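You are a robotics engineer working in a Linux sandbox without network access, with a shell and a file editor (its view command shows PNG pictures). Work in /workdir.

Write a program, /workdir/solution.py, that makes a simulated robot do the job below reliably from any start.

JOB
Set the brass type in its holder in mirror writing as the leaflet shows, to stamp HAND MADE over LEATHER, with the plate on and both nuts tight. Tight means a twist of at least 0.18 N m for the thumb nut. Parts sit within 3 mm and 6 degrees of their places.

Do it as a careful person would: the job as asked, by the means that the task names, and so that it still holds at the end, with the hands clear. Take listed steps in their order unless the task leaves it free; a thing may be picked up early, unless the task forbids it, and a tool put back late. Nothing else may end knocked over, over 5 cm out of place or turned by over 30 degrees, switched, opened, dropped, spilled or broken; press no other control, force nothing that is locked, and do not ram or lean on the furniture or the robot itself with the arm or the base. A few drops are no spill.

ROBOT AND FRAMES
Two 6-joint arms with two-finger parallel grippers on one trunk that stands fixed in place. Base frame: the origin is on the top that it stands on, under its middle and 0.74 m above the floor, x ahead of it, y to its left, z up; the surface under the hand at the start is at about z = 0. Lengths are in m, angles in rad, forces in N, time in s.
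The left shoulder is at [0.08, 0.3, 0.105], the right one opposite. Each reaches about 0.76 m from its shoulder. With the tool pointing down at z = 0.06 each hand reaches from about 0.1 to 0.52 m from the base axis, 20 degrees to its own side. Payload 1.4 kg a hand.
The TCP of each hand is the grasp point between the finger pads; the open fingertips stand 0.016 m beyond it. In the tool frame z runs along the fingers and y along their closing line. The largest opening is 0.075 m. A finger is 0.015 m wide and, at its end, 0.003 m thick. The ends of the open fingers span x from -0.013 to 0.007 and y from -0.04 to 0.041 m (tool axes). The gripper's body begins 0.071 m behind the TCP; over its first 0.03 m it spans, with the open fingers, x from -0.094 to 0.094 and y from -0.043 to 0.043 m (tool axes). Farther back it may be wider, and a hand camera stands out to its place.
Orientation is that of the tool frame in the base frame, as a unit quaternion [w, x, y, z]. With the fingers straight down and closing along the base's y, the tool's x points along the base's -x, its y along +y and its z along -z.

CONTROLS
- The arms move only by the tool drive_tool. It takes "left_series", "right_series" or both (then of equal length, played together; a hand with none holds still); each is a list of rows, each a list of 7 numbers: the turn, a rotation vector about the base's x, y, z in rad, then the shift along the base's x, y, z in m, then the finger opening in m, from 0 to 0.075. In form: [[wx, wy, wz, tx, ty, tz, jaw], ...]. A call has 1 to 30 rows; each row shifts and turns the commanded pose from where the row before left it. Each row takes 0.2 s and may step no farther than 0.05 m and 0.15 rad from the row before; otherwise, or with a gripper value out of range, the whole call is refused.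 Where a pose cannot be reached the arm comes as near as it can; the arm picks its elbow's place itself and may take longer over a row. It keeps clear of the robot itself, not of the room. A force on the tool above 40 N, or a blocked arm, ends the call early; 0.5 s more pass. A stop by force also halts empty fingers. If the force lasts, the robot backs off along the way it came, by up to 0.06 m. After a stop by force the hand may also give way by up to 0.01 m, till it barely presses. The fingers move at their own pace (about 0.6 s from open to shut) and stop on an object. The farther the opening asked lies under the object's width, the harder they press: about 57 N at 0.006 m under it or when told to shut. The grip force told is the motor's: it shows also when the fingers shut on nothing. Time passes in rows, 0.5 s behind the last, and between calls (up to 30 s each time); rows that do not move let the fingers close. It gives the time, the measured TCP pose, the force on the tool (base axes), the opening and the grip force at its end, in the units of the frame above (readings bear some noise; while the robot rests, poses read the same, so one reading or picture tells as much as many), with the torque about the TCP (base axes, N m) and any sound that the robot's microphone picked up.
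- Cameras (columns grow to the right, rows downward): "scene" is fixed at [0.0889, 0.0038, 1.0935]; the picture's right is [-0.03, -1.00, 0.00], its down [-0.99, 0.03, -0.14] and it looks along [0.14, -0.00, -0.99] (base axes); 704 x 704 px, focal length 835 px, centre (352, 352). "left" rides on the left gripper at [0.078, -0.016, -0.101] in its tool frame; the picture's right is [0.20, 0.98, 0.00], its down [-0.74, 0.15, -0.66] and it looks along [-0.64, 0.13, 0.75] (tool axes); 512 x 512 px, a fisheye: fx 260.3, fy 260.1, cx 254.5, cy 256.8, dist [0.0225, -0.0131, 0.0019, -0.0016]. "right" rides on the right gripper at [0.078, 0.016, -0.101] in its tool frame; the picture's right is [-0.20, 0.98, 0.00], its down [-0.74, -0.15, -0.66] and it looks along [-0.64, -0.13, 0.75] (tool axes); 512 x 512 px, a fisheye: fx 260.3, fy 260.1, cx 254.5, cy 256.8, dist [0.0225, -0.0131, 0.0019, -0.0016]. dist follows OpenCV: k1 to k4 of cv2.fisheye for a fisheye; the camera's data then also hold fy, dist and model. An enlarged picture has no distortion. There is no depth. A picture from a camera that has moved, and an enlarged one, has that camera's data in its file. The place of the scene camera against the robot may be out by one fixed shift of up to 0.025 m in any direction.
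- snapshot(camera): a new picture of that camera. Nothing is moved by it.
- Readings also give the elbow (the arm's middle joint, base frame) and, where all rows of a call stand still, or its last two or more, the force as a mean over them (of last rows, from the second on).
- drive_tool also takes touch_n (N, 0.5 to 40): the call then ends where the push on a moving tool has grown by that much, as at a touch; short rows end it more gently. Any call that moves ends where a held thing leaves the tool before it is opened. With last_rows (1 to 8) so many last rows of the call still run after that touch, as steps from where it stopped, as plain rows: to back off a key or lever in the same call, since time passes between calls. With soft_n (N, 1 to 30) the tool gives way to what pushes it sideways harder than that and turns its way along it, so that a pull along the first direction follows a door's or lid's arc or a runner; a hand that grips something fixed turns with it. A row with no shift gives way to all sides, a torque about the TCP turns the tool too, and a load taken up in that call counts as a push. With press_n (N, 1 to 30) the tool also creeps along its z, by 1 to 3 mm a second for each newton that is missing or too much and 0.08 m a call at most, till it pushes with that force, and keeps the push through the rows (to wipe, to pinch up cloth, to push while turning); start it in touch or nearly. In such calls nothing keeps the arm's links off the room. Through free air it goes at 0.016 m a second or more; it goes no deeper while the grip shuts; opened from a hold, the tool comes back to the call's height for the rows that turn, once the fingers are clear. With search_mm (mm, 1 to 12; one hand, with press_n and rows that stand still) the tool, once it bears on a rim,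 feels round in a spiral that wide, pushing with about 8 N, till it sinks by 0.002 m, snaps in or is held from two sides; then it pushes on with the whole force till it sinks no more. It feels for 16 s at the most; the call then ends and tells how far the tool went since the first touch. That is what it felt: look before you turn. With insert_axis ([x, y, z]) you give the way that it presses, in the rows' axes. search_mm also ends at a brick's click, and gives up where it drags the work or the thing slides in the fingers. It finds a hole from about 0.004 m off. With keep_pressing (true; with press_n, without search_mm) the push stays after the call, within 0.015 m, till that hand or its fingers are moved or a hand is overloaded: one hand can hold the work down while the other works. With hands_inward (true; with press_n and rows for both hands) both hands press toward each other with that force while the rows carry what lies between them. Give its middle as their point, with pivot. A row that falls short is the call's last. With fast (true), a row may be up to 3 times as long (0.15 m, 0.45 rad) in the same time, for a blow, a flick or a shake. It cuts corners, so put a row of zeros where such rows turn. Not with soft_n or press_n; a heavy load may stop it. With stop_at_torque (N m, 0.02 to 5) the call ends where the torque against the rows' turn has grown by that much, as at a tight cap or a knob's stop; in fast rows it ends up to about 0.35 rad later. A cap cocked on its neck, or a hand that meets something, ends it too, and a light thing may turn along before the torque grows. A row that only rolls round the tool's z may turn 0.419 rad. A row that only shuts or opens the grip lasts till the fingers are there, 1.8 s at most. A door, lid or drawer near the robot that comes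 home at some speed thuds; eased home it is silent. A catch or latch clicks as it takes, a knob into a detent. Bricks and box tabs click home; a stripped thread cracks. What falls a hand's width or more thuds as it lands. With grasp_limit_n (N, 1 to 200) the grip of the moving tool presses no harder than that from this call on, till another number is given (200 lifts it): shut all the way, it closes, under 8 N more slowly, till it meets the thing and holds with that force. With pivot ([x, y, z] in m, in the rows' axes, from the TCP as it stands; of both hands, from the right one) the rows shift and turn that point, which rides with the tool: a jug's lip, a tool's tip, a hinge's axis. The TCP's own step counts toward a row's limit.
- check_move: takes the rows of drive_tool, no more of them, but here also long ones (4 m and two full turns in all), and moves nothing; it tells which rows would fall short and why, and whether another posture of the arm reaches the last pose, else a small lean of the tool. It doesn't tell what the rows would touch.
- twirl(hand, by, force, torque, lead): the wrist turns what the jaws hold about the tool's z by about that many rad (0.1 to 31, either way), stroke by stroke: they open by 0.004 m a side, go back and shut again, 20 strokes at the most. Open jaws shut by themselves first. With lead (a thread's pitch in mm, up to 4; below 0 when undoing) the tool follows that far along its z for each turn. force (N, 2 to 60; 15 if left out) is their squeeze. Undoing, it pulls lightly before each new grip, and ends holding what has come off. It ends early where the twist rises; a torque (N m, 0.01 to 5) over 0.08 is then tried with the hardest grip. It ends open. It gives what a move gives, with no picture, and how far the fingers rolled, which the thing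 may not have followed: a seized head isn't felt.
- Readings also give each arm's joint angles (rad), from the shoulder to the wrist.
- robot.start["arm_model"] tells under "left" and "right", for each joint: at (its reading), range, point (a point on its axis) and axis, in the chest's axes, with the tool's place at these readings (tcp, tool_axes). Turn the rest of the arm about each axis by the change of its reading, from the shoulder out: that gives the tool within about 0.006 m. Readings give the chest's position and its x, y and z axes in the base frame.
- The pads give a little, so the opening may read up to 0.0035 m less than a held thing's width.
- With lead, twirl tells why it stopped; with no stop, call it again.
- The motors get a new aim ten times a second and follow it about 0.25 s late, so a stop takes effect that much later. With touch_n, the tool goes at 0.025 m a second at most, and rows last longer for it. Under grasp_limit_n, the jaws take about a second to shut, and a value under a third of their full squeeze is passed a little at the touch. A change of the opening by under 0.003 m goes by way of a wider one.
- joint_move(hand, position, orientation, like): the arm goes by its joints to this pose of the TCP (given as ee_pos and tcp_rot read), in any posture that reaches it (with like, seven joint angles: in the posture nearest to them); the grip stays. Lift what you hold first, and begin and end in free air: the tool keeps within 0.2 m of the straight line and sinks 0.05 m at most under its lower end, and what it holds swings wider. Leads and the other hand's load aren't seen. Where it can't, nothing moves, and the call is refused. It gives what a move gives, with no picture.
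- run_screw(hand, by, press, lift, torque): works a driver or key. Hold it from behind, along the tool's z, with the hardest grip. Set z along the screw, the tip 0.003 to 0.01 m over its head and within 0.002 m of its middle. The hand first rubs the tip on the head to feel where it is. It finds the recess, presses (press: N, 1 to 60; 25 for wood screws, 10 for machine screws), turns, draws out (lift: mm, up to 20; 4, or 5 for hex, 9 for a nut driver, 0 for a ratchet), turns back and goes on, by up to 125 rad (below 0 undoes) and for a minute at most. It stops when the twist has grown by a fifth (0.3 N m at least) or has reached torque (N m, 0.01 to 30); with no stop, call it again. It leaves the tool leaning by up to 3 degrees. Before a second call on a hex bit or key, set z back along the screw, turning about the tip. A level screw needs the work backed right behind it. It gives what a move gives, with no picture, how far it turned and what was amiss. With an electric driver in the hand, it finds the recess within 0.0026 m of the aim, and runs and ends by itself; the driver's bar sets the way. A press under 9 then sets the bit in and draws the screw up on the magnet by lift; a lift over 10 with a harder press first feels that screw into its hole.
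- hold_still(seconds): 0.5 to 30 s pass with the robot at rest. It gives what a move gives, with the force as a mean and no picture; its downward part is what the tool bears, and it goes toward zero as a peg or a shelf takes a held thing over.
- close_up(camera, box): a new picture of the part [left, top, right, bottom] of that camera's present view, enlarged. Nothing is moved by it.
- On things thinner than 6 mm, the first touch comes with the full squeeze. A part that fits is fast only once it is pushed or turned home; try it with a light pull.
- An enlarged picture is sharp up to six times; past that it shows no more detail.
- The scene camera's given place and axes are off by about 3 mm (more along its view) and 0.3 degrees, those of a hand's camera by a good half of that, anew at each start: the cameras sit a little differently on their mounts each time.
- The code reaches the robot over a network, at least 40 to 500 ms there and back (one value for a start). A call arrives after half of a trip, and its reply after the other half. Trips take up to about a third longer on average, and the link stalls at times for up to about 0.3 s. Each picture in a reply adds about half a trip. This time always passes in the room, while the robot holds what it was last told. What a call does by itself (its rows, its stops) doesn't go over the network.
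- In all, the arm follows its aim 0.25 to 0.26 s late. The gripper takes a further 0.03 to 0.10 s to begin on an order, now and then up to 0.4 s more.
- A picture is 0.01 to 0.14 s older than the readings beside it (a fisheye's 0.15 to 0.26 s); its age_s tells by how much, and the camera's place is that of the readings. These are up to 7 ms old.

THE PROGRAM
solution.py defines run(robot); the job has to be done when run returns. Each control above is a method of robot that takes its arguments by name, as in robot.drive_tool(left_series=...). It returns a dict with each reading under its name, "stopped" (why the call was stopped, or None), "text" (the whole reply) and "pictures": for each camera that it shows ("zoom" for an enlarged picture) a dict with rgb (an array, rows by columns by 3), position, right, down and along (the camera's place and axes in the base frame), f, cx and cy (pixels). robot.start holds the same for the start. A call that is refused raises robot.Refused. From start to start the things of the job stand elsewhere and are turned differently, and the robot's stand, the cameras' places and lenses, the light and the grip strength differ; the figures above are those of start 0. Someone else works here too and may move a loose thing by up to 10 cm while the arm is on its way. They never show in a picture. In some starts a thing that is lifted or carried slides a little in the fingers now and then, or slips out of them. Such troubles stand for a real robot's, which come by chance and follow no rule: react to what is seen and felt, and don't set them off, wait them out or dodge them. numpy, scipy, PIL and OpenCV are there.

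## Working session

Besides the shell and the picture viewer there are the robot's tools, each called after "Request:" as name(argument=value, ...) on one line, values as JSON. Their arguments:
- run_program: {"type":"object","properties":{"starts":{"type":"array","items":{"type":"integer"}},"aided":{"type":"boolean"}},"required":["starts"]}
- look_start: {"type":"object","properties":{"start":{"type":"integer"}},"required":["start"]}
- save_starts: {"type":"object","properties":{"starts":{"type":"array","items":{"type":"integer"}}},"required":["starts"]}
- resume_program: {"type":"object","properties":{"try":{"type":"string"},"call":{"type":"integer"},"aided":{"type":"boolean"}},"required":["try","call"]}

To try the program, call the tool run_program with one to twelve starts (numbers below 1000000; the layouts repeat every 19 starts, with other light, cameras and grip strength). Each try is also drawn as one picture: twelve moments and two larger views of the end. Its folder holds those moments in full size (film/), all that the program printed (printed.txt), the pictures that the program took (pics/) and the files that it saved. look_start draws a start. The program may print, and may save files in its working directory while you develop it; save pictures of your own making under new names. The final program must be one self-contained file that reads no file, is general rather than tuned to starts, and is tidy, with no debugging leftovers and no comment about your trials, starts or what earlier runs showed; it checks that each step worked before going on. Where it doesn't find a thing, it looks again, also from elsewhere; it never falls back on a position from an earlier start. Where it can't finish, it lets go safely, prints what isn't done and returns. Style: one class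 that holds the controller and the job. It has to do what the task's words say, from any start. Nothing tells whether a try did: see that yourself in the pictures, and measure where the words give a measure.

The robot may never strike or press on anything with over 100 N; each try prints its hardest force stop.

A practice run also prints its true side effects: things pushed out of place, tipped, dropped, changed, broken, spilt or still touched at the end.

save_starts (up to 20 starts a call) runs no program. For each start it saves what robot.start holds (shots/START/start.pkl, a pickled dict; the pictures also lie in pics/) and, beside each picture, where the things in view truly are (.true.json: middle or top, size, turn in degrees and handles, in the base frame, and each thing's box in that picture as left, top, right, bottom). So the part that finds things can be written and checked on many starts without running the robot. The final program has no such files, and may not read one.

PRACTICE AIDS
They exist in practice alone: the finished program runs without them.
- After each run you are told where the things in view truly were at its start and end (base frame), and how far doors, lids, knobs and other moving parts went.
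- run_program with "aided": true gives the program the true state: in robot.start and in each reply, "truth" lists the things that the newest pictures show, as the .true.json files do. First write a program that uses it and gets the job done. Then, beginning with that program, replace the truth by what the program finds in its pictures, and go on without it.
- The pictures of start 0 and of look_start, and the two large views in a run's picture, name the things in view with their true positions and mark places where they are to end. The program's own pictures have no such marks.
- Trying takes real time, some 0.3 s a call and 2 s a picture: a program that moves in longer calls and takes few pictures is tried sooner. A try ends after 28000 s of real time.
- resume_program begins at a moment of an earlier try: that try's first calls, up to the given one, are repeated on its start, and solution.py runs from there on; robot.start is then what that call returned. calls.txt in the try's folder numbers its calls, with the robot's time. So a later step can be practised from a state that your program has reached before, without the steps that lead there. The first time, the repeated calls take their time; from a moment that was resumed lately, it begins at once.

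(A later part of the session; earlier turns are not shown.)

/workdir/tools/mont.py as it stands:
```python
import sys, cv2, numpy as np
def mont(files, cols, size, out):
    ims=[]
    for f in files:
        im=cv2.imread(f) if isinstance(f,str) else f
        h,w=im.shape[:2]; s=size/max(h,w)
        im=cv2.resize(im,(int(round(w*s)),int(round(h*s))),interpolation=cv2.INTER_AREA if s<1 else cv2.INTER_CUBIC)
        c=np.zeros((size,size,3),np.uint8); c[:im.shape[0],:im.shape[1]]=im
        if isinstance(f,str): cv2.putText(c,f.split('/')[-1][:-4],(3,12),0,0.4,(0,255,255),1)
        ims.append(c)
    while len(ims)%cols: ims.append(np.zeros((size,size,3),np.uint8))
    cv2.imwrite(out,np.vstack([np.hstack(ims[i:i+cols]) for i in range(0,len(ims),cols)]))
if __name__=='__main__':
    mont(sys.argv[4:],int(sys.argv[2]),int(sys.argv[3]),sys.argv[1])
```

Request:
run_program(starts=[209,210,211,212,214,216,221,222,223,224,225,227])

```text
start 209: the program ran to its end; ended at 1979 s after 913 calls; force stops 0; side effects: none; picture: runs/034_start209/film.png
truly, at the start (base frame, m): type holder middle [0.305, -0.095, 0.027], turned -90.0 degrees; letter h type middle [0.206, -0.302, 0.009], turned -84.0 degrees; letter a type middle [0.423, -0.41, 0.025], turned 125.0 degrees; letter n type middle [0.219, -0.185, 0.013], turned -98.0 degrees; letter d type middle [0.189, 0.197, 0.013], turned 55.0 degrees; letter m type middle [0.208, -0.219, 0.013], turned -113.0 degrees; letter a type middle [0.375, 0.244, 0.025], turned 95.0 degrees; letter d type middle [0.293, 0.236, 0.025], turned 101.0 degrees; letter e type middle [0.372, 0.019, 0.025], turned -70.0 degrees; letter l type middle [0.518, -0.022, 0.008], turned -137.0 degrees; letter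 e type middle [0.2, -0.34, 0.013], turned -3.0 degrees; letter a type middle [0.183, 0.001, 0.013], turned -1.0 degrees; letter t type middle [0.369, -0.03, 0.025], turned -155.0 degrees; letter h type middle [0.513, -0.407, 0.008], turned -61.0 degrees; letter e type middle [0.373, -0.071, 0.025], turned -125.0 degrees; letter r type middle [0.498, 0.142, 0.013], turned -67.0 degrees
truly, at the end (base frame, m): type holder middle [0.29, -0.064, 0.027], turned -96.0 degrees; letter h type middle [0.298, -0.141, 0.033], turned -96.0 degrees; letter a type middle [0.271, -0.081, 0.033], turned -96.0 degrees; letter n type middle [0.302, -0.104, 0.033], turned -96.0 degrees; letter d type middle [0.304, -0.085, 0.033], turned -96.0 degrees; letter m type middle [0.309, -0.047, 0.033], turned -96.0 degrees; letter a type middle [0.311, -0.028, 0.033], turned -96.0 degrees; letter d type middle [0.313, -0.01, 0.033], turned -96.0 degrees; letter e type middle [0.315, 0.009, 0.033], turned -96.0 degrees; diamond type middle [0.281, 0.013, 0.033], turned 84.0 degrees; letter l type middle [0.267, -0.119, 0.033], turned -96.0 degrees; letter e type middle [0.269, -0.1, 0.033], turned -96.0 degrees; letter a type middle [0.3, -0.123, 0.033], turned -96.0 degrees; letter t type middle [0.273, -0.063, 0.033], turned -96.0 degrees; letter h type middle [0.275, -0.044, 0.033], turned -96.0 degrees; letter e type middle [0.277, -0.025, 0.033], turned -96.0 degrees
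The type is set, the plate is on and both nuts are tight.

start 210: the program ran to its end; ended at 2429 s after 972 calls; force stops 0; side effects: none; picture: runs/034_start210/film.png
truly, at the start (base frame, m): type holder middle [0.255, 0.055, 0.027], turned -90.0 degrees; letter h type middle [0.356, -0.11, 0.025], turned 149.0 degrees; letter a type middle [0.355, -0.277, 0.025], turned 28.0 degrees; letter n type middle [0.47, 0.367, 0.008], turned 13.0 degrees; letter d type middle [0.262, 0.229, 0.025], turned 63.0 degrees; letter m type middle [0.313, 0.441, 0.013], turned 59.0 degrees; letter a type middle [0.39, 0.308, 0.025], turned -96.0 degrees; letter d type middle [0.378, 0.439, 0.009], turned 38.0 degrees; letter e type middle [0.152, 0.095, 0.009], turned 75.0 degrees; diamond type middle [0.456, 0.184, 0.013], turned -78.0 degrees; letter l type middle [0.447, -0.098, 0.013], turned -153.0 degrees; letter e type middle [0.16, 0.007, 0.008], turned -162.0 degrees; letter a type middle [0.221, -0.189, 0.025], turned -168.0 degrees; letter t type middle [0.212, -0.222, 0.025], turned -99.0 degrees; letter h type middle [0.159, -0.051, 0.008], turned 145.0 degrees; letter e type middle [0.463, -0.24, 0.013], turned -153.0 degrees
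truly, at the end (base frame, m): type holder middle [0.256, 0.055, 0.027], turned -90.0 degrees; letter h type middle [0.273, -0.021, 0.033], turned 90.0 degrees; letter a type middle [0.273, 0.093, 0.033], turned -90.0 degrees; letter n type middle [0.272, 0.017, 0.033], turned 90.0 degrees; letter d type middle [0.273, 0.036, 0.033], turned -90.0 degrees; letter m type middle [0.272, 0.074, 0.033], turned -91.0 degrees; letter a type middle [0.273, -0.002, 0.033], turned -90.0 degrees; letter d type middle [0.273, 0.112, 0.033], turned -90.0 degrees; letter e type middle [0.239, 0.093, 0.033], turned -91.0 degrees; diamond type middle [0.238, -0.021, 0.033], turned 89.0 degrees; letter l type middle [0.239, -0.002, 0.033], turned -90.0 degrees; letter e type middle [0.272, 0.131, 0.033], turned -90.0 degrees; letter a type middle [0.239, 0.036, 0.033], turned -90.0 degrees; letter t type middle [0.239, 0.055, 0.033], turned -90.0 degrees; letter h type middle [0.239, 0.074, 0.033], turned -90.0 degrees; letter e type middle [0.239, 0.017, 0.033], turned -90.0 degrees
CRASH Traceback (most recent call last):
  File "solution.py", line 2601, in run
    try: main(job)
         ~~~~^^^^^
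  File "solution.py", line 2605, in main
    job.run()
    ~~~~~~~^^
  File "solution.py", line 2559, in run
    in_order = self.attempt(self.step) if in_order else self.attempt(self.recover, self.survey)
               ~~~~~~~~~~~~^^^^^^^^^^^
  File "solution.py", line 2627, in attempt
    if time.time()-DEV.t0>4800: raise RuntimeError('wall clock')
                                ^^^^^^^^^^^^^^^^^^^^^^^^^^^^^^^^
RuntimeError: wall clock

start 211: the program ran to its end; ended at 1489 s after 676 calls; force stops 0; side effects: none; picture: runs/034_start211/film.png
truly, at the start (base frame, m): type holder middle [0.305, 0.005, 0.027], turned -90.0 degrees; letter h type middle [0.262, -0.278, 0.025], turned 162.0 degrees; letter a type middle [0.242, -0.068, 0.025], turned -29.0 degrees; letter n type middle [0.51, 0.067, 0.009], turned 114.0 degrees; letter d type middle [0.446, 0.263, 0.025], turned -12.0 degrees; letter m type middle [0.42, 0.374, 0.013], turned -166.0 degrees; letter a type middle [0.223, 0.221, 0.009], turned -158.0 degrees; letter d type middle [0.523, 0.304, 0.008], turned -165.0 degrees; letter e type middle [0.185, 0.15, 0.013], turned -175.0 degrees; diamond type middle [0.214, 0.331, 0.013], turned -107.0 degrees; letter l type middle [0.447, -0.196, 0.025], turned 131.0 degrees; letter e type middle [0.215, -0.195, 0.013], turned -19.0 degrees; letter a type middle [0.204, -0.238, 0.013], turned -177.0 degrees; letter t type middle [0.506, -0.228, 0.013], turned -109.0 degrees; letter h type middle [0.345, -0.369, 0.013], turned 36.0 degrees; letter e type middle [0.187, -0.125, 0.013], turned 77.0 degrees
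truly, at the end (base frame, m): type holder middle [0.305, 0.005, 0.027], turned -90.0 degrees; letter h type middle [0.322, -0.071, 0.033], turned 90.0 degrees; letter a type middle [0.288, -0.013, 0.033], turned -90.0 degrees; letter n type middle [0.322, -0.033, 0.033], turned -90.0 degrees; letter d type middle [0.322, -0.014, 0.033], turned -90.0 degrees; letter m type middle [0.322, 0.024, 0.033], turned -90.0 degrees; letter a type middle [0.322, 0.043, 0.033], turned -90.0 degrees; letter d type middle [0.322, 0.062, 0.033], turned -90.0 degrees; letter e type middle [0.323, 0.081, 0.033], turned -90.0 degrees; diamond type middle [0.289, 0.081, 0.033], turned 90.0 degrees; letter l type middle [0.288, -0.052, 0.033], turned -90.0 degrees; letter e type middle [0.288, -0.033, 0.033], turned -90.0 degrees; letter a type middle [0.322, -0.052, 0.033], turned -90.0 degrees; letter t type middle [0.289, 0.005, 0.033], turned -90.0 degrees; letter h type middle [0.288, 0.024, 0.033], turned 90.0 degrees; letter e type middle [0.289, 0.043, 0.033], turned -90.0 degrees
The type is set, the plate is on and both nuts are tight.

start 212: the program ran to its end; ended at 2314 s after 1082 calls; force stops 0; side effects: none; picture: runs/034_start212/film.png
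truly, at the start (base frame, m): type holder middle [0.205, -0.145, 0.027], turned -90.0 degrees; letter h type middle [0.272, -0.239, 0.025], turned 10.0 degrees; letter n type middle [0.08, 0.082, 0.013], turned -131.0 degrees; letter d type middle [0.402, -0.022, 0.013], turned -45.0 degrees; letter m type middle [0.331, 0.14, 0.025], turned -67.0 degrees; letter a type middle [0.3, 0.184, 0.025], turned 18.0 degrees; letter d type middle [0.115, -0.039, 0.013], turned -120.0 degrees; letter e type middle [0.102, -0.092, 0.009], turned -57.0 degrees; diamond type middle [0.399, 0.029, 0.013], turned -10.0 degrees; letter l type middle [0.415, -0.442, 0.009], turned -73.0 degrees; letter e type middle [0.107, -0.468, 0.013], turned 28.0 degrees; letter a type middle [0.269, -0.16, 0.025], turned -61.0 degrees; letter t type middle [0.405, -0.355, 0.013], turned 140.0 degrees; letter h type middle [0.211, -0.425, 0.025], turned -61.0 degrees; letter e type middle [0.355, -0.447, 0.025], turned 151.0 degrees; letter r type middle [0.106, 0.058, 0.009], turned 107.0 degrees
truly, at the end (base frame, m): type holder middle [0.205, -0.145, 0.027], turned -90.0 degrees; letter h type middle [0.188, -0.126, 0.033], turned -90.0 degrees; letter a type middle [0.188, -0.164, 0.033], turned -90.0 degrees; letter n type middle [0.222, -0.184, 0.033], turned -90.0 degrees; letter d type middle [0.222, -0.164, 0.033], turned -90.0 degrees; letter m type middle [0.222, -0.126, 0.033], turned -90.0 degrees; letter a type middle [0.222, -0.202, 0.033], turned -90.0 degrees; letter d type middle [0.222, -0.088, 0.033], turned -90.0 degrees; letter e type middle [0.188, -0.183, 0.033], turned -90.0 degrees; diamond type middle [0.188, -0.069, 0.033], turned 90.0 degrees; letter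 l type middle [0.188, -0.202, 0.033], turned -90.0 degrees; letter e type middle [0.188, -0.107, 0.033], turned -90.0 degrees; letter a type middle [0.222, -0.107, 0.033], turned -91.0 degrees; letter t type middle [0.188, -0.145, 0.033], turned -90.0 degrees; letter h type middle [0.222, -0.221, 0.033], turned -90.0 degrees; letter e type middle [0.222, -0.07, 0.033], turned -90.0 degrees
The type is set, the plate is on and both nuts are tight.

start 214: the program ran to its end; ended at 1349 s after 659 calls; force stops 0; side effects: none; picture: runs/034_start214/film.png
truly, at the start (base frame, m): type holder middle [0.305, -0.045, 0.027], turned -90.0 degrees; letter h type middle [0.474, -0.375, 0.025], turned 83.0 degrees; letter a type middle [0.206, -0.213, 0.009], turned -62.0 degrees; letter n type middle [0.419, 0.187, 0.025], turned 116.0 degrees; letter d type middle [0.246, 0.028, 0.025], turned -59.0 degrees; letter m type middle [0.504, -0.127, 0.013], turned 98.0 degrees; letter a type middle [0.399, 0.285, 0.025], turned 38.0 degrees; letter d type middle [0.48, 0.22, 0.025], turned -121.0 degrees; letter e type middle [0.365, -0.126, 0.025], turned -86.0 degrees; diamond type middle [0.188, 0.182, 0.013], turned 88.0 degrees; letter l type middle [0.267, -0.261, 0.025], turned -53.0 degrees; letter e type middle [0.439, -0.342, 0.025], turned 7.0 degrees; letter a type middle [0.365, 0.083, 0.025], turned -145.0 degrees; letter t type middle [0.497, -0.072, 0.013], turned -105.0 degrees; letter h type middle [0.273, -0.356, 0.025], turned -7.0 degrees; letter e type middle [0.224, -0.256, 0.013], turned 10.0 degrees
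truly, at the end (base frame, m): type holder middle [0.305, -0.045, 0.027], turned -90.0 degrees; letter h type middle [0.322, -0.121, 0.033], turned 90.0 degrees; letter a type middle [0.322, -0.102, 0.033], turned -90.0 degrees; letter n type middle [0.322, -0.083, 0.033], turned 90.0 degrees; letter d type middle [0.322, -0.064, 0.033], turned -90.0 degrees; letter m type middle [0.322, -0.026, 0.033], turned -90.0 degrees; letter a type middle [0.322, -0.006, 0.033], turned -90.0 degrees; letter d type middle [0.322, 0.012, 0.033], turned -90.0 degrees; letter e type middle [0.322, 0.031, 0.033], turned -90.0 degrees; diamond type middle [0.288, 0.031, 0.033], turned 90.0 degrees; letter l type middle [0.288, -0.102, 0.033], turned -90.0 degrees; letter e type middle [0.288, -0.083, 0.033], turned -90.0 degrees; letter a type middle [0.288, -0.063, 0.033], turned -90.0 degrees; letter t type middle [0.288, -0.045, 0.033], turned -90.0 degrees; letter h type middle [0.288, -0.026, 0.033], turned 90.0 degrees; letter e type middle [0.288, -0.007, 0.033], turned -90.0 degrees
The type is set, the plate is on and both nuts are tight.

start 216: the program ran to its end; ended at 2280 s after 998 calls; force stops 0; side effects: none; picture: runs/034_start216/film.png
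truly, at the start (base frame, m): type holder middle [0.218, -0.051, 0.025], turned 71.0 degrees; letter h type middle [0.221, -0.23, 0.013], turned -147.0 degrees; letter a type middle [0.518, -0.114, 0.008], turned 37.0 degrees; letter n type middle [0.332, 0.134, 0.025], turned 180.0 degrees; letter d type middle [0.246, 0.347, 0.025], turned 66.0 degrees; letter m type middle [0.519, 0.255, 0.013], turned 123.0 degrees; letter a type middle [0.364, 0.351, 0.025], turned 177.0 degrees; letter d type middle [0.365, 0.136, 0.025], turned -85.0 degrees; letter e type middle [0.357, 0.269, 0.025], turned 97.0 degrees; diamond type middle [0.217, 0.297, 0.013], turned 27.0 degrees; letter l type middle [0.279, -0.268, 0.025], turned -14.0 degrees; letter e type middle [0.433, -0.236, 0.025], turned -62.0 degrees; letter a type middle [0.394, -0.326, 0.025], turned -41.0 degrees; letter t type middle [0.38, 0.07, 0.025], turned 65.0 degrees; letter h type middle [0.185, -0.296, 0.013], turned 42.0 degrees; letter e type middle [0.198, -0.275, 0.009], turned 75.0 degrees
truly, at the end (base frame, m): type holder middle [0.209, -0.049, 0.024], turned 73.0 degrees; letter h type middle [0.214, 0.028, 0.03], turned -107.0 degrees; letter a type middle [0.23, -0.036, 0.032], turned 73.0 degrees; letter n type middle [0.203, -0.008, 0.029], turned 73.0 degrees; letter d type middle [0.176, -0.099, 0.025], turned 73.0 degrees; letter m type middle [0.187, -0.063, 0.027], turned 73.0 degrees; letter a type middle [0.181, -0.081, 0.026], turned 73.0 degrees; letter d type middle [0.198, -0.026, 0.028], turned 73.0 degrees; letter e type middle [0.17, -0.117, 0.024], turned 73.0 degrees; diamond type middle [0.246, 0.018, 0.034], turned 73.0 degrees; letter l type middle [0.241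, 0.0, 0.033], turned 73.0 degrees; letter e type middle [0.235, -0.018, 0.033], turned 73.0 degrees; letter a type middle [0.209, 0.01, 0.029], turned 73.0 degrees; letter t type middle [0.224, -0.054, 0.031], turned 73.0 degrees; letter h type middle [0.219, -0.073, 0.031], turned 73.0 degrees; letter e type middle [0.213, -0.091, 0.03], turned 73.0 degrees
CRASH Traceback (most recent call last):
  File "solution.py", line 2601, in run
    try: main(job)
         ~~~~^^^^^
  File "solution.py", line 2605, in main
    job.run()
    ~~~~~~~^^
  File "solution.py", line 2563, in run
    if not self.attempt(self.recover, self.park):
           ~~~~~~~~~~~~^^^^^^^^^^^^^^^^^^^^^^^^^
  File "solution.py", line 2627, in attempt
    if time.time()-DEV.t0>4800: raise RuntimeError('wall clock')
                                ^^^^^^^^^^^^^^^^^^^^^^^^^^^^^^^^
RuntimeError: wall clock

start 221: the program ran to its end; ended at 1753 s after 930 calls; force stops 0; side effects: none; picture: runs/034_start221/film.png
truly, at the start (base frame, m): type holder middle [0.33, -0.18, 0.027], turned 94.0 degrees; letter h type middle [0.204, -0.217, 0.013], turned -167.0 degrees; letter a type middle [0.269, -0.486, 0.025], turned 88.0 degrees; letter n type middle [0.456, 0.189, 0.025], turned 108.0 degrees; letter d type middle [0.293, 0.179, 0.025], turned -33.0 degrees; letter m type middle [0.404, 0.169, 0.025], turned -23.0 degrees; letter a type middle [0.416, 0.119, 0.025], turned -125.0 degrees; letter d type middle [0.317, 0.222, 0.013], turned -92.0 degrees; letter e type middle [0.249, 0.075, 0.025], turned 113.0 degrees; diamond type middle [0.516, 0.11, 0.008], turned -173.0 degrees; letter l type middle [0.527, -0.395, 0.013], turned -54.0 degrees; letter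 e type middle [0.205, -0.415, 0.013], turned -79.0 degrees; letter a type middle [0.197, -0.006, 0.013], turned -60.0 degrees; letter t type middle [0.218, -0.305, 0.009], turned 107.0 degrees; letter h type middle [0.436, -0.339, 0.025], turned -89.0 degrees; letter e type middle [0.187, -0.335, 0.013], turned 167.0 degrees
truly, at the end (base frame, m): type holder middle [0.331, -0.18, 0.027], turned 94.0 degrees; letter h type middle [0.349, -0.197, 0.033], turned 94.0 degrees; letter a type middle [0.346, -0.16, 0.033], turned 93.0 degrees; letter n type middle [0.311, -0.143, 0.033], turned 94.0 degrees; letter d type middle [0.318, -0.238, 0.033], turned 94.0 degrees; letter m type middle [0.315, -0.2, 0.033], turned 94.0 degrees; letter a type middle [0.31, -0.124, 0.033], turned 94.0 degrees; letter d type middle [0.312, -0.162, 0.033], turned 94.0 degrees; letter e type middle [0.345, -0.141, 0.033], turned 94.0 degrees; diamond type middle [0.516, 0.11, 0.008], turned -173.0 degrees; letter l type middle [0.302, 0.084, 0.025], turned -180.0 degrees; letter e type middle [0.319, -0.257, 0.033], turned 94.0 degrees; letter a type middle [0.316, -0.219, 0.033], turned 94.0 degrees; letter t type middle [0.348, -0.178, 0.033], turned 94.0 degrees; letter h type middle [0.309, -0.105, 0.033], turned 94.0 degrees; letter e type middle [0.35, -0.216, 0.033], turned 95.0 degrees
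Not done: set the type * L; put the plate on; tighten 2 of the nuts (a piece does not go into its pocket).

start 222: the program ran to its end; ended at 2033 s after 936 calls; force stops 0; side effects: none; picture: runs/034_start222/film.png
truly, at the start (base frame, m): type holder middle [0.189, 0.029, 0.024], turned -40.0 degrees; letter h type middle [0.28, -0.25, 0.025], turned -90.0 degrees; letter a type middle [0.279, -0.124, 0.025], turned 44.0 degrees; letter n type middle [0.365, -0.041, 0.025], turned -177.0 degrees; letter d type middle [0.485, 0.289, 0.025], turned -107.0 degrees; letter m type middle [0.525, 0.11, 0.008], turned 141.0 degrees; letter a type middle [0.397, 0.373, 0.008], turned -86.0 degrees; letter d type middle [0.358, 0.101, 0.025], turned 0.0 degrees; letter e type middle [0.447, 0.152, 0.025], turned -113.0 degrees; diamond type middle [0.278, 0.305, 0.025], turned 62.0 degrees; letter l type middle [0.446, -0.175, 0.025], turned -53.0 degrees; letter e type middle [0.384, -0.276, 0.025], turned -10.0 degrees; letter a type middle [0.355, -0.189, 0.025], turned -148.0 degrees; letter t type middle [0.439, -0.351, 0.025], turned -71.0 degrees; letter h type middle [0.192, -0.158, 0.013], turned 98.0 degrees; letter e type middle [0.265, -0.285, 0.025], turned 1.0 degrees
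truly, at the end (base frame, m): type holder middle [0.187, 0.029, 0.024], turned -39.0 degrees; letter h type middle [0.256, -0.006, 0.034], turned 141.0 degrees; letter a type middle [0.241, 0.006, 0.033], turned -39.0 degrees; letter n type middle [0.226, 0.018, 0.032], turned 141.0 degrees; letter d type middle [0.153, 0.078, 0.027], turned -39.0 degrees; letter m type middle [0.182, 0.054, 0.029], turned -39.0 degrees; letter a type middle [0.19, 0.004, 0.029], turned -39.0 degrees; letter d type middle [0.212, 0.03, 0.031], turned -39.0 degrees; letter e type middle [0.138, 0.089, 0.026], turned -39.0 degrees; diamond type middle [0.235, -0.033, 0.032], turned -39.0 degrees; letter l type middle [0.22, -0.02, 0.031], turned -38.0 degrees; letter e type middle [0.205, -0.008, 0.03], turned -39.0 degrees; letter a type middle [0.167, 0.066, 0.028], turned -39.0 degrees; letter t type middle [0.176, 0.016, 0.028], turned -39.0 degrees; letter h type middle [0.161, 0.027, 0.027], turned 141.0 degrees; letter e type middle [0.147, 0.039, 0.026], turned -39.0 degrees
Not done: tighten 1 of the nuts (the fingers did not get round a nut).

start 223: the program ran to its end; ended at 1649 s after 757 calls; force stops 0; side effects: none; picture: runs/034_start223/film.png
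truly, at the start (base frame, m): type holder middle [0.205, -0.095, 0.027], turned -90.0 degrees; letter h type middle [0.107, -0.287, 0.008], turned 176.0 degrees; letter a type middle [0.381, -0.382, 0.025], turned -62.0 degrees; letter n type middle [0.261, -0.079, 0.025], turned -176.0 degrees; letter d type middle [0.307, 0.275, 0.013], turned -96.0 degrees; letter m type middle [0.331, 0.148, 0.025], turned 100.0 degrees; letter a type middle [0.12, 0.259, 0.013], turned 85.0 degrees; letter d type middle [0.147, 0.284, 0.008], turned -136.0 degrees; letter e type middle [0.204, 0.119, 0.025], turned 73.0 degrees; diamond type middle [0.338, 0.188, 0.025], turned 60.0 degrees; letter l type middle [0.312, -0.444, 0.025], turned -44.0 degrees; letter e type middle [0.086, -0.162, 0.013], turned 28.0 degrees; letter a type middle [0.403, -0.205, 0.013], turned 23.0 degrees; letter t type middle [0.401, -0.139, 0.009], turned -111.0 degrees; letter h type middle [0.112, -0.415, 0.013], turned 37.0 degrees; letter e type middle [0.399, -0.331, 0.013], turned 51.0 degrees
truly, at the end (base frame, m): type holder middle [0.205, -0.095, 0.027], turned -90.0 degrees; letter h type middle [0.107, -0.287, 0.008], turned 176.0 degrees; letter a type middle [0.222, -0.057, 0.033], turned -90.0 degrees; letter n type middle [0.222, -0.133, 0.033], turned -90.0 degrees; letter d type middle [0.222, -0.037, 0.033], turned -90.0 degrees; letter m type middle [0.222, -0.076, 0.033], turned -90.0 degrees; letter a type middle [0.12, 0.259, 0.013], turned 85.0 degrees; letter d type middle [0.222, -0.114, 0.033], turned -90.0 degrees; letter e type middle [0.188, -0.057, 0.033], turned -90.0 degrees; diamond type middle [0.188, -0.019, 0.033], turned -90.0 degrees; letter l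 type middle [0.189, -0.152, 0.033], turned -90.0 degrees; letter e type middle [0.188, -0.133, 0.033], turned -90.0 degrees; letter a type middle [0.188, -0.114, 0.033], turned -90.0 degrees; letter t type middle [0.188, -0.095, 0.033], turned -90.0 degrees; letter h type middle [0.222, -0.171, 0.033], turned -90.0 degrees; letter e type middle [0.222, -0.019, 0.033], turned -89.0 degrees
Not done: set the type A H; put the plate on; tighten 2 of the nuts (no part that is needed is found within reach).

start 224: the program ran to its end; ended at 2414 s after 1080 calls; force stops 0; side effects: none; picture: runs/034_start224/film.png
truly, at the start (base frame, m): type holder middle [0.141, 0.055, 0.015], turned 92.0 degrees; letter h type middle [0.125, -0.181, 0.013], turned -123.0 degrees; letter a type middle [0.329, -0.191, 0.025], turned 171.0 degrees; letter n type middle [0.244, 0.262, 0.025], turned 159.0 degrees; letter d type middle [0.42, 0.272, 0.025], turned 142.0 degrees; letter m type middle [0.215, -0.161, 0.025], turned -155.0 degrees; letter a type middle [0.233, -0.061, 0.025], turned -177.0 degrees; letter d type middle [0.172, 0.279, 0.013], turned 74.0 degrees; letter e type middle [0.173, 0.23, 0.013], turned -102.0 degrees; diamond type middle [0.332, -0.083, 0.025], turned 160.0 degrees; letter l type middle [0.226, 0.08, 0.025], turned -54.0 degrees; letter e type middle [0.33, 0.063, 0.025], turned -53.0 degrees; letter a type middle [0.219, -0.391, 0.025], turned 114.0 degrees; letter t type middle [0.462, -0.331, 0.013], turned -94.0 degrees; letter h type middle [0.248, -0.217, 0.025], turned 137.0 degrees; letter e type middle [0.465, -0.251, 0.008], turned -16.0 degrees
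truly, at the end (base frame, m): type holder middle [0.142, 0.055, 0.015], turned 91.0 degrees; letter h type middle [0.122, 0.13, 0.021], turned -89.0 degrees; letter a type middle [0.126, 0.017, 0.021], turned 91.0 degrees; letter n type middle [0.123, 0.093, 0.021], turned 91.0 degrees; letter d type middle [0.126, -0.003, 0.021], turned 92.0 degrees; letter m type middle [0.125, 0.036, 0.021], turned 91.0 degrees; letter a type middle [0.158, 0.074, 0.021], turned 91.0 degrees; letter d type middle [0.124, 0.074, 0.021], turned 91.0 degrees; letter e type middle [0.126, -0.021, 0.021], turned 92.0 degrees; diamond type middle [0.16, -0.021, 0.021], turned -89.0 degrees; letter l type middle [0.157, 0.112, 0.021], turned 92.0 degrees; letter e type middle [0.159, 0.017, 0.021], turned 91.0 degrees; letter a type middle [0.123, 0.111, 0.021], turned 91.0 degrees; letter t type middle [0.159, 0.055, 0.021], turned 91.0 degrees; letter h type middle [0.159, 0.037, 0.021], turned -89.0 degrees; letter e type middle [0.158, 0.093, 0.021], turned 92.0 degrees
The type is set, the plate is on and both nuts are tight.

start 225: the program ran to its end; ended at 1572 s after 719 calls; force stops 0; side effects: none; picture: runs/034_start225/film.png
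truly, at the start (base frame, m): type holder middle [0.305, 0.105, 0.027], turned -90.0 degrees; letter h type middle [0.211, 0.022, 0.013], turned -72.0 degrees; letter a type middle [0.531, -0.161, 0.013], turned -162.0 degrees; letter n type middle [0.379, 0.1, 0.025], turned -56.0 degrees; letter d type middle [0.507, 0.221, 0.013], turned 73.0 degrees; letter m type middle [0.266, 0.367, 0.025], turned -18.0 degrees; letter a type middle [0.344, 0.478, 0.013], turned -76.0 degrees; letter d type middle [0.508, 0.038, 0.013], turned 159.0 degrees; letter e type middle [0.517, 0.17, 0.009], turned -73.0 degrees; diamond type middle [0.25, 0.412, 0.025], turned 57.0 degrees; letter l type middle [0.506, 0.084, 0.013], turned -79.0 degrees; letter e type middle [0.214, -0.104, 0.013], turned 171.0 degrees; letter a type middle [0.412, -0.147, 0.025], turned -159.0 degrees; letter t type middle [0.218, 0.156, 0.013], turned -140.0 degrees; letter h type middle [0.509, -0.177, 0.008], turned 58.0 degrees; letter e type middle [0.419, -0.062, 0.025], turned -118.0 degrees
truly, at the end (base frame, m): type holder middle [0.305, 0.105, 0.027], turned -90.0 degrees; letter h type middle [0.288, 0.123, 0.033], turned -90.0 degrees; letter a type middle [0.322, 0.142, 0.033], turned -90.0 degrees; letter n type middle [0.322, 0.066, 0.033], turned -90.0 degrees; letter d type middle [0.323, 0.161, 0.033], turned -90.0 degrees; letter m type middle [0.322, 0.123, 0.033], turned -91.0 degrees; letter a type middle [0.288, 0.086, 0.033], turned -91.0 degrees; letter d type middle [0.322, 0.085, 0.033], turned -90.0 degrees; letter e type middle [0.323, 0.18, 0.033], turned -90.0 degrees; diamond type middle [0.289, 0.181, 0.033], turned 90.0 degrees; letter l type middle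 [0.288, 0.047, 0.033], turned -90.0 degrees; letter e type middle [0.289, 0.143, 0.033], turned -90.0 degrees; letter a type middle [0.322, 0.047, 0.033], turned -90.0 degrees; letter t type middle [0.288, 0.105, 0.033], turned -90.0 degrees; letter h type middle [0.322, 0.028, 0.033], turned -90.0 degrees; letter e type middle [0.288, 0.066, 0.033], turned -91.0 degrees
The type is set, the plate is on and both nuts are tight.

start 227: the program ran to its end; ended at 1146 s after 437 calls; force stops 0; side effects: none; picture: runs/034_start227/film.png
truly, at the start (base frame, m): type holder middle [0.305, -0.195, 0.027], turned -90.0 degrees; letter h type middle [0.503, -0.193, 0.013], turned -162.0 degrees; letter a type middle [0.39, -0.533, 0.025], turned 84.0 degrees; letter n type middle [0.256, -0.016, 0.025], turned -64.0 degrees; letter d type middle [0.262, 0.193, 0.013], turned -40.0 degrees; letter m type middle [0.185, -0.073, 0.013], turned -113.0 degrees; letter a type middle [0.439, 0.087, 0.025], turned -90.0 degrees; letter d type middle [0.217, -0.025, 0.013], turned 36.0 degrees; letter e type middle [0.205, -0.223, 0.008], turned 125.0 degrees; diamond type middle [0.451, 0.125, 0.025], turned 66.0 degrees; letter l type middle [0.512, -0.322, 0.013], turned 178.0 degrees; letter e type middle [0.176, -0.461, 0.013], turned -31.0 degrees; letter a type middle [0.208, -0.41, 0.013], turned -146.0 degrees; letter t type middle [0.372, -0.364, 0.025], turned -108.0 degrees; letter h type middle [0.193, -0.327, 0.013], turned -173.0 degrees; letter e type middle [0.448, -0.537, 0.025], turned 112.0 degrees
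truly, at the end (base frame, m): type holder middle [0.305, -0.195, 0.027], turned -90.0 degrees; letter h type middle [0.322, -0.271, 0.033], turned -90.0 degrees; letter a type middle [0.288, -0.214, 0.033], turned -90.0 degrees; letter n type middle [0.322, -0.233, 0.033], turned -90.0 degrees; letter d type middle [0.264, 0.193, 0.013], turned -40.0 degrees; letter m type middle [0.322, -0.176, 0.033], turned -90.0 degrees; letter a type middle [0.439, 0.087, 0.025], turned -90.0 degrees; letter d type middle [0.322, -0.214, 0.033], turned -90.0 degrees; letter e type middle [0.205, -0.223, 0.008], turned 125.0 degrees; diamond type middle [0.451, 0.125, 0.025], turned 66.0 degrees; letter l type middle [0.288, -0.252, 0.033], turned -90.0 degrees; letter e type middle [0.176, -0.461, 0.013], turned -31.0 degrees; letter a type middle [0.322, -0.157, 0.033], turned -90.0 degrees; letter t type middle [0.288, -0.195, 0.033], turned -90.0 degrees; letter h type middle [0.193, -0.327, 0.013], turned -173.0 degrees; letter e type middle [0.322, -0.119, 0.033], turned -90.0 degrees
Not done: set the type D A E H E *; put the plate on; tighten 2 of the nuts (a piece is not where it was).
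```

```bash
cd /workdir; cat tools/lg2.sh; for s in 209 210 211 212 214 216 221 222 223 224 225 227; do echo == $s $(tail -1 runs/034_start$s/log.txt | cut -c1-60) slips $(grep -c ' slip ' runs/034_start$s/log.txt); grep TROUBLE runs/034_start$s/log.txt | awk '{n=$1; $1="";$2="";$3=""; printf "%s:%s; ", n, $0}' | cut -c1-1100; echo; done
```

```text
#!/bin/sh
# lg2.sh RUN a b [width]: short log
awk -v a=$2 -v b=$3 '$1>=a && $1<=b' /workdir/runs/$1/log.txt | grep -vE "^[0-9]+ [0-9/]+ (same|travel|holder share|held near|above|width|cal |over|held letter|down off|held share|seated|eased|seat |stroke (True|False)|nut share|check |holder votes|corners|home in|set down|empty)" | sed -E 's#^([0-9]+) ([0-9]+)/([0-9]+)/([0-9]+)#\1 \4#; s/(calibrated \[[^]]*\]).*/\1/; s/(survey \[[^]]*\]).*/\1/; s/joints allow.*\] \[/[/; s/ +/ /g' | cut -c1-${4:-120}
== 209 911 1972/4074/415 check left 29 None slips 3
135:   a part slipped out of the fingers; 231:   a part slipped out of the fingers; 291:   a part slipped out of the fingers; 705:   row 1 steps farther than a row can; nothing moved; 757:   the holder is not where it was; 

== 210 slips 0
193:   a piece is not where it was; 282:   a piece is not where it was; 304:   the fingers did not get round a piece; 558:   a piece is not where it was; 620:   the hand did not get where it was sent; 922:   no part that is needed is found within reach; 958:   no part that is needed is found within reach; 

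== 211 674 1480/2878/152 check right 31 None slips 0

== 212 1081 2308/4118/389 check right 22 None slips 2
264:   a piece is not where it was; 431:   a part slipped out of the fingers; 552:   a part slipped out of the fingers; 618:   a piece is not where it was; 

== 214 658 1342/2619/160 check left 29 None slips 0
69:   a piece is not where it was; 

== 216 slips 1
433:   a part slipped out of the fingers; 531:   a plate does not go on; 

== 221 928 1744/3453/424 check right 41 None slips 3
149:   a part slipped out of the fingers; 165:   a piece is not where it was; 323:   a part slipped out of the fingers; 472:   a part slipped out of the fingers; 594:   a piece does not go into its pocket; 666:   a piece does not go into its pocket; 739:   a piece does not go into its pocket; 812:   a piece does not go into its pocket; 884:   a piece does not go into its pocket; 

== 222 934 2025/3828/595 check left 33 None slips 4
95:   a piece is not where it was; 340:   a part slipped out of the fingers; 426:   a part slipped out of the fingers; 506:   the fingers did not get round a piece; 510:   the hand did not get where it was sent; 830:   a part slipped out of the fingers; 860:   the grip missed a nut; 879:   a nut is not where it was; 901:   a part slipped out of the fingers; 932:   the fingers did not get round a nut; 

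== 223 755 1625/3088/556 check left 49 None slips 0
237:   a piece does not go into its pocket; 388:   a piece does not go into its pocket; 597:   the fingers did not get round a piece; 655:   the hand did not get where it was sent; 682:   no part that is needed is found within reach; 717:   no part that is needed is found within reach; 754:   no part that is needed is found within reach; 

== 224 1078 2404/3927/308 check left 34 None slips 3
147:   a part slipped out of the fingers; 321:   a part slipped out of the fingers; 612:   a part slipped out of the fingers; 

== 225 717 1563/3213/209 check right 32 None slips 2
86:   a part slipped out of the fingers; 119:   a piece is not where it was; 266:   a part slipped out of the fingers; 534:   the holder is not where it was; 

== 227 436 1135/2155/406 check right 25 None slips 1
279:   a piece does not go into its pocket; 314:   a part slipped out of the fingers; 341:   a piece is not where it was; 372:   something is in the way where a part was to stand; 405:   a piece is not where it was; 435:   a piece is not where it was; 
```

```bash
cd /workdir && sh tools/lg2.sh 034_start227 225 440 150 | head -120
```

```text
234 80 take D left moves 1 cost 2.34 [0.263 0.205 0.013] tool pitch 29 side -0 head 139
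237 81 relocate D D score 1.14 [-0.5 1.7 1.4 0.4 -1.1 0.4] 
279 84 TROUBLE a piece does not go into its pocket
298 113 survey ['piece']
302 126 askew piece [([0.279, -0.11, 0.0], '0.66 25')]
302 126 sweep [ 0.306 -0.127 0.035] [('piece', True, [0.288, -0.128, 0.051])]
304 131 askew piece [([0.338, -0.139, 0.0], '0.76 28')]
304 131 sweep [ 0.307 -0.182 0.034] [('piece', True, [0.322, -0.17, 0.06])]
308 142 askew piece [([0.332, -0.294, 0.0], '1.11 40'), ([0.332, -0.244, 0.0], '0.64 26')]
308 142 sweep [ 0.307 -0.239 0.035] [('piece', True, [0.325, -0.215, 0.05])]
308 144 take piece right moves 0 cost 1.07 [ 0.322 -0.17 0.06 ] tool pitch -0 side -0 head 100
310 148 tipped 0.70 33 rest 0.78 0
310 148 relocate None None score 0.70 [ 2. 15.7 -0.9 24.6 -87.6 -11.8] ASKEW
313 149 slip right joints allow a turn about the tool's z of: [0.175, -4.014] | stopped in row 4 (right hand): the held thing left the tool; the comma
314 149 TROUBLE a part slipped out of the fingers
328 179 survey []
332 192 askew piece [([0.279, -0.108, 0.0], '0.76 32'), ([0.323, -0.15, 0.0], '0.58 28'), ([0.319, -0.082, 0.0], '-1.00 0')]
332 192 sweep [ 0.308 -0.127 0.034] [('piece', True, [0.297, -0.136, 0.063])]
335 202 askew piece [([0.346, -0.225, 0.0], '-1.00 0'), ([0.35, -0.175, 0.0], '1.04 34')]
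335 202 sweep [ 0.307 -0.182 0.034] []
337 203 askew piece []
337 203 sweep [ 0.308 -0.24 0.034] []
337 207 take piece right moves 0 cost 1.33 [ 0.297 -0.136 0.063] tool pitch 29 side 0 head -90
341 211 tipped -1.00 0 rest 0.62 0
341 211 relocate None 0 score -1.00 ASKEW
341 211 TROUBLE a piece is not where it was
354 241 survey []
357 251 askew piece [([0.338, -0.071, 0.0], '1.10 39'), ([0.34, -0.145, 0.0], '1.01 32')]
357 251 sweep [ 0.307 -0.124 0.034] []
359 256 askew piece [([0.322, -0.141, 0.0], '0.82 33')]
359 256 sweep [ 0.307 -0.182 0.034] [('H', True, [0.328, -0.174, 0.058])]
363 257 askew piece []
363 257 sweep [ 0.307 -0.24 0.034] []
363 258 take H right moves 0 cost 1.00 [ 0.328 -0.174 0.058] tool pitch -0 side 0 head -92
366 262 tipped 0.80 30 rest 1.02 0
366 262 relocate H H score 0.80 [ -3.3 -3. -7.7 14.6 -8.7 176.3] ASKEW
370 263 stage 0 [ 0.182 -0.133 0.018] tip 21 pitch -0 side -0 head -62
372 263 TROUBLE something is in the way where a part was to stand
390 290 survey []
394 310 askew piece [([0.294, -0.105, 0.0], '0.82 27'), ([0.294, -0.073, 0.0], '-1.00 0'), ([0.336, -0.073, 0.0], '1.07 36'), ([0.338, -0.147, 0.0], '
394 310 sweep [ 0.307 -0.126 0.034] [('A', True, [0.324, -0.154, 0.054])]
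397 315 askew piece [([0.36, -0.14, 0.0], '-1.00 0')]
397 315 sweep [ 0.307 -0.181 0.034] []
401 320 askew piece [([0.332, -0.247, 0.0], '-1.00 0')]
401 320 sweep [ 0.307 -0.238 0.034] []
402 322 take piece right moves 0 cost 1.70 [ 0.288 -0.128 0.051] tool pitch -0 side 0 head -94
405 326 tipped -1.00 0 rest 0.98 0
405 326 relocate None 0 score -1.00 ASKEW
405 326 TROUBLE a piece is not where it was
419 356 survey []
422 373 askew piece [([0.36, -0.149, 0.0], '-1.00 0'), ([0.312, -0.107, 0.0], '1.05 37'), ([0.352, -0.127, 0.0], '-1.00 0')]
422 373 sweep [ 0.307 -0.126 0.034] []
425 385 askew piece [([0.36, -0.214, 0.0], '-1.00 0'), ([0.36, -0.236, 0.0], '-1.00 0')]
425 385 sweep [ 0.307 -0.181 0.033] []
428 391 askew piece [([0.349, -0.22, 0.0], '1.05 31')]
428 391 sweep [ 0.308 -0.241 0.033] []
429 394 take piece right moves 0 cost 1.85 [ 0.325 -0.215 0.05 ] tool pitch -0 side 0 head -178
432 399 tipped 1.03 37 rest 1.06 0
432 399 relocate None N score 1.03 [ 15. 3.1 6.9 79.2 -93.6 -66. ] ASKEW
432 401 take piece right moves 0 cost 1.80 [ 0.326 -0.169 0.051] tool pitch -24 side 0 head 88
435 406 tipped -1.00 0 rest 0.70 0
435 406 relocate None 0 score -1.00 ASKEW
435 406 TROUBLE a piece is not where it was
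```

```bash
cd /workdir && awk '$1>=440 && $1<=670' runs/034_start221/log.txt | grep -vE "^[0-9]+ [0-9/]+ (same|travel|held near|above|width|cal |held letter|down off|check |holder votes|home in|set down|empty|holder share|seated)" | sed -E 's#^([0-9]+) ([0-9]+)/([0-9]+)/([0-9]+)#\1#; s/ +/ /g' | cut -c1-150 | head -100
```

```text
440 held share 0.96 n 151 [-5.44 2.92 -1.32 -0.29 0.14 1.34] y 1.32
440 stage 1 [0.329 0.094 0.023] tip 0 pitch -27 side -0 head 30
448 relocate None None score 0.93 [-0.2 0.8 2.5 2.9 -0. -0.1] 
448 take piece left moves 2 cost 2.61 [0.327 0.096 0.02 ] tool pitch 44 side 0 head 117
451 relocate None T score 0.97 [ 0.2 0.1 -2.6 0.4 -1.8 179.9] 
455 held share 0.99 n 155 [ 1.1 0.72 -0.2 -0.02 -0.01 -0.12] y 0.72
455 stage 0 [0.329 0.094 0.026] tip 14 pitch -33 side 0 head -120
463 relocate T T score 1.00 [ 4.2 -0.6 -1.8 0.1 0.1 -0.4] 
465 take T right moves 1 cost 1.12 [0.332 0.097 0.025] tool pitch 29 side 0 head -120
468 relocate T T score 1.13 [ 2.1 2.9 -1.1 0.2 -1.1 -0.1] 
471 slip right joints allow a turn about the tool's z of: [2.094, -1.92] [0.325 0.093 0.082]
472 TROUBLE a part slipped out of the fingers
487 holder [0.91, 0.68, 0.42, 0.43, 0.33, 0.31, 0.53, 0.48, 0.44, 0.42, 0.34, 0.35, 0.43, 0.44, 0.37, 0.36]
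487 survey [] [('piece', [0.286, 0.101, 0.021]), ('B', [0.346, -0.476, 0.024]), ('piece', [0.431, -0.32, 0.02]), ('F', [0.346, -0.38, 0.025]), ('piece
488 take piece left moves 2 cost 3.72 [0.286 0.101 0.021] tool pitch 37 side -0 head 140
492 relocate None T score 1.10 [-1.9 -2.1 -1.8 -3.9 6.9 89.6] 
497 held share 0.99 n 168 [ 0.78 0.63 -0.27 -0.05 0.03 -0.04] y 0.63
497 stage 0 [0.329 0.104 0.026] tip 20 pitch -33 side 0 head -90
505 relocate T T score 1.02 [ 4.3 -0.9 0.4 -0.2 -0.1 1.3] 
507 take T right moves 1 cost 1.45 [0.33 0.108 0.025] tool pitch 29 side -0 head -89
511 relocate T T score 1.13 [ 4.9 4.8 -1. 1. -0.3 -0.1] 
517 held share 0.87 n 240 [ 0.02 0.03 0.14 -0.33 -0.22 0.08] y 0.03
517 seat (0.0, -0.017) pitch 28 side 0 head -87
517 corners [((-1, -1), 3.1), ((-1, 1), 3.1), ((1, 1), 2.3), ((1, -1), 2.3)]
520 over [ 0.9 0.9 13.8] (-1, -1)
521 eased [2.8 2.2 8.1]
525 over [ 0. -1.4 14.9] (-1, 1)
526 eased [ 1.6 -3.2 8.6]
530 over [-0.3 -0.6 14. ] (1, 1)
531 eased [ 0.2 -0.6 0.6]
534 take piece right moves 3 cost 4.43 [ 0.431 -0.32 0.02 ] tool pitch 0 side -0 head -74
536 relocate None None score 0.96 [ 1.7 -1.5 1.2 2.4 0.6 -0.6] 
536 take piece right moves 2 cost 2.77 [ 0.432 -0.319 0.02 ] tool pitch 37 side 1 head 103
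539 relocate None L score 1.10 [ -2.1 -3.1 -5.9 0. 2.7 179.8] 
543 held share 0.95 n 180 [ 2.36 -0.13 4.49 -0.8 -0.13 -0.43] y -0.13
543 stage 0 [ 0.44 -0.346 0.026] tip 20 pitch -33 side 1 head 61
550 relocate L L score 1.02 [ 5.3 0.4 -2. -0.1 1. -0.3] 
550 take L right moves 1 cost 0.79 [ 0.438 -0.351 0.025] tool pitch -0 side -0 head 60
552 relocate L L score 1.04 [ 2. -1.6 -0.5 0.5 -1.1 -0. ] 
556 held share 0.98 n 205 [ 1.11 -0.26 0.69 -0.15 -0.5 -0.02] y -0.26
556 seat (0.056999999999999995, -0.017) pitch -1 side 1 head -86
556 corners [((-1, -1), 3.0), ((-1, 1), 2.9), ((1, -1), 2.3), ((1, 1), 2.2)]
561 over [ 0.4 -0.1 15.1] (-1, -1)
562 eased [ 2.8 -0.9 6. ]
566 over [ 0.6 -0.7 14.8] (-1, 1)
567 eased [ 0.8 -0.2 6.3]
571 over [ 1.3 -0.3 13.3] (1, -1)
572 eased [ 2.1 -1.4 6.3]
576 over [ 2. -0.3 14.9] (1, 1)
577 eased [ 0.4 -1. 5.9]
581 over [ 1. 0.3 12.2] (-1, -1)
582 eased [ 3.3 -0.3 6.5]
586 over [ 1.8 -0.6 14.4] (-1, 1)
587 eased [ 0.2 -1.1 6.3]
591 over [ 1.7 0.1 13.1] (1, -1)
592 eased [ 1.3 -1.1 6. ]
594 TROUBLE a piece does not go into its pocket
614 survey [] [('L', [0.435, -0.352, 0.025]), ('B', [0.346, -0.476, 0.024]), ('F', [0.346, -0.38, 0.024]), ('piece', [0.518, 0.115, 0.008]), ('K', [0.
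617 askew piece []
617 sweep [ 0.331 -0.229 0.035] []
621 askew piece []
621 sweep [ 0.33 -0.174 0.033] []
623 askew piece []
623 sweep [ 0.324 -0.117 0.033] []
623 take L right moves 1 cost 1.20 [ 0.435 -0.352 0.025] tool pitch 0 side -0 head -120
625 relocate L L score 1.08 [-3.9 -3.2 0.7 -0.1 -0.6 -0.1] 
629 held share 0.93 n 187 [-0.8 0.19 0.55 0.02 0.34 -0. ] y -0.19
629 seat (0.056999999999999995, -0.017) pitch 1 side 0 head 93
629 corners [((-1, 1), 2.8), ((-1, -1), 2.7), ((1, -1), 1.8), ((1, 1), np.float64(-1.8))]
633 over [-0.6 0.9 13.9] (-1, 1)
634 eased [-0.9 0.8 4.7]
638 over [-0.4 0.3 15.4] (-1, -1)
639 eased [0.2 0.9 5.4]
643 over [-2. 1. 15.] (1, -1)
644 eased [-0.9 0.4 6. ]
648 over [-1. 0.3 15.1] (-1, 1)
649 eased [ 1.3 -0.2 7.2]
653 over [-0.8 -0.5 14.6] (-1, -1)
654 eased [0.1 0.5 5.8]
658 over [-0.7 0.8 14.4] (1, -1)
659 eased [-0.4 0.1 5.8]
663 over [-1.5 0.5 15.1] (-1, 1)
664 eased [ 1.4 -0.5 7. ]
666 TROUBLE a piece does not go into its pocket
```

```bash
cd /workdir && ls runs/034_start221 | grep -E "s0(55[0-9]|56[0-9]|617|621|623)" | tr '\n' ' '; ls runs/034_start227 | grep -E "s0(2[3-9][0-9]|30[0-9])" | tr '\n' ' '; python3 tools/mont.py /tmp/m1.png 3 600 runs/034_start221/s0560_sight.jpg runs/034_start221/s056[0-4]_blocked.jpg runs/034_start221/s0623_s*.jpg 2>&1 | tail -1; awk '$1>=234 && $1<=280' runs/034_start227/log.txt | grep -E "eased|over|seat|held share" | cut -c1-120
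```

```text
s0550_rel.jpg s0552_rel.jpg s0556_held.jpg s0560_sight.jpg s0563_blocked.jpg s0565_sight.jpg s0568_blocked.jpg s0617_seated.jpg s0617_sweep.jpg s0621_seated.jpg s0621_sweep.jpg s0623_seated.jpg s0623_sweep.jpg s0231_seated.jpg s0237_rel.jpg s0242_held.jpg s0245_sight.jpg s0248_blocked.jpg s0250_sight.jpg s0253_blocked.jpg s0255_sight.jpg s0258_blocked.jpg s0260_sight.jpg s0263_blocked.jpg s0265_sight.jpg s0268_blocked.jpg s0270_sight.jpg s0273_blocked.jpg s0275_sight.jpg s0278_blocked.jpg s0302_seated.jpg s0302_sweep.jpg s0304_seated.jpg s0304_sweep.jpg s0308_seated.jpg s0308_sweep.jpg 242 522/959/81 held share 0.90 n 240 [ 0.2   0.24  0.44 -0.2   0.02  0.07] y 0.24
242 522/959/81 seat (-0.056999999999999995, 0.017) pitch 27 side -1 head 91
245 527/967/81 held share 0.86 n 237 [ 0.03  0.42  0.23  0.18  0.26 -0.07] y 0.66
246 529/971/81 over [ 0.  -0.8 12. ] (1, -1)
247 534/979/81 eased [0.7 1.4 7. ]
251 539/991/82 over [ 2.  -0.4 13.1] (-1, -1)
252 543/999/82 eased [ 3.1 -1.4  6.2]
256 548/1011/82 over [ 1.5  1.3 13.5] (-1, 1)
257 552/1019/82 eased [3.1 3.5 6. ]
261 558/1032/82 over [ 0.7  0.3 12.6] (1, -1)
262 562/1043/82 eased [2.  0.9 5.3]
266 567/1057/83 over [ 2.  -0.1 12.2] (-1, -1)
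267 571/1067/83 eased [ 3.3 -0.3  5. ]
271 576/1080/83 over [ 1.4 -0.5 12.4] (-1, 1)
272 581/1089/83 eased [3.2 5.  6.1]
276 586/1101/83 over [ 0.  -0.2  9.2] (1, -1)
277 590/1111/83 eased [1.4 1.5 5. ]
```

```bash
cd /workdir && python3 tools/mont.py /tmp/m1.png 3 560 runs/034_start221/s0560_sight.jpg runs/034_start221/s0563_blocked.jpg runs/034_start221/s0623_seated.jpg runs/034_start227/s0245_sight.jpg runs/034_start227/s0258_blocked.jpg runs/034_start227/s0302_sweep.jpg
```

```text
(no output)
```

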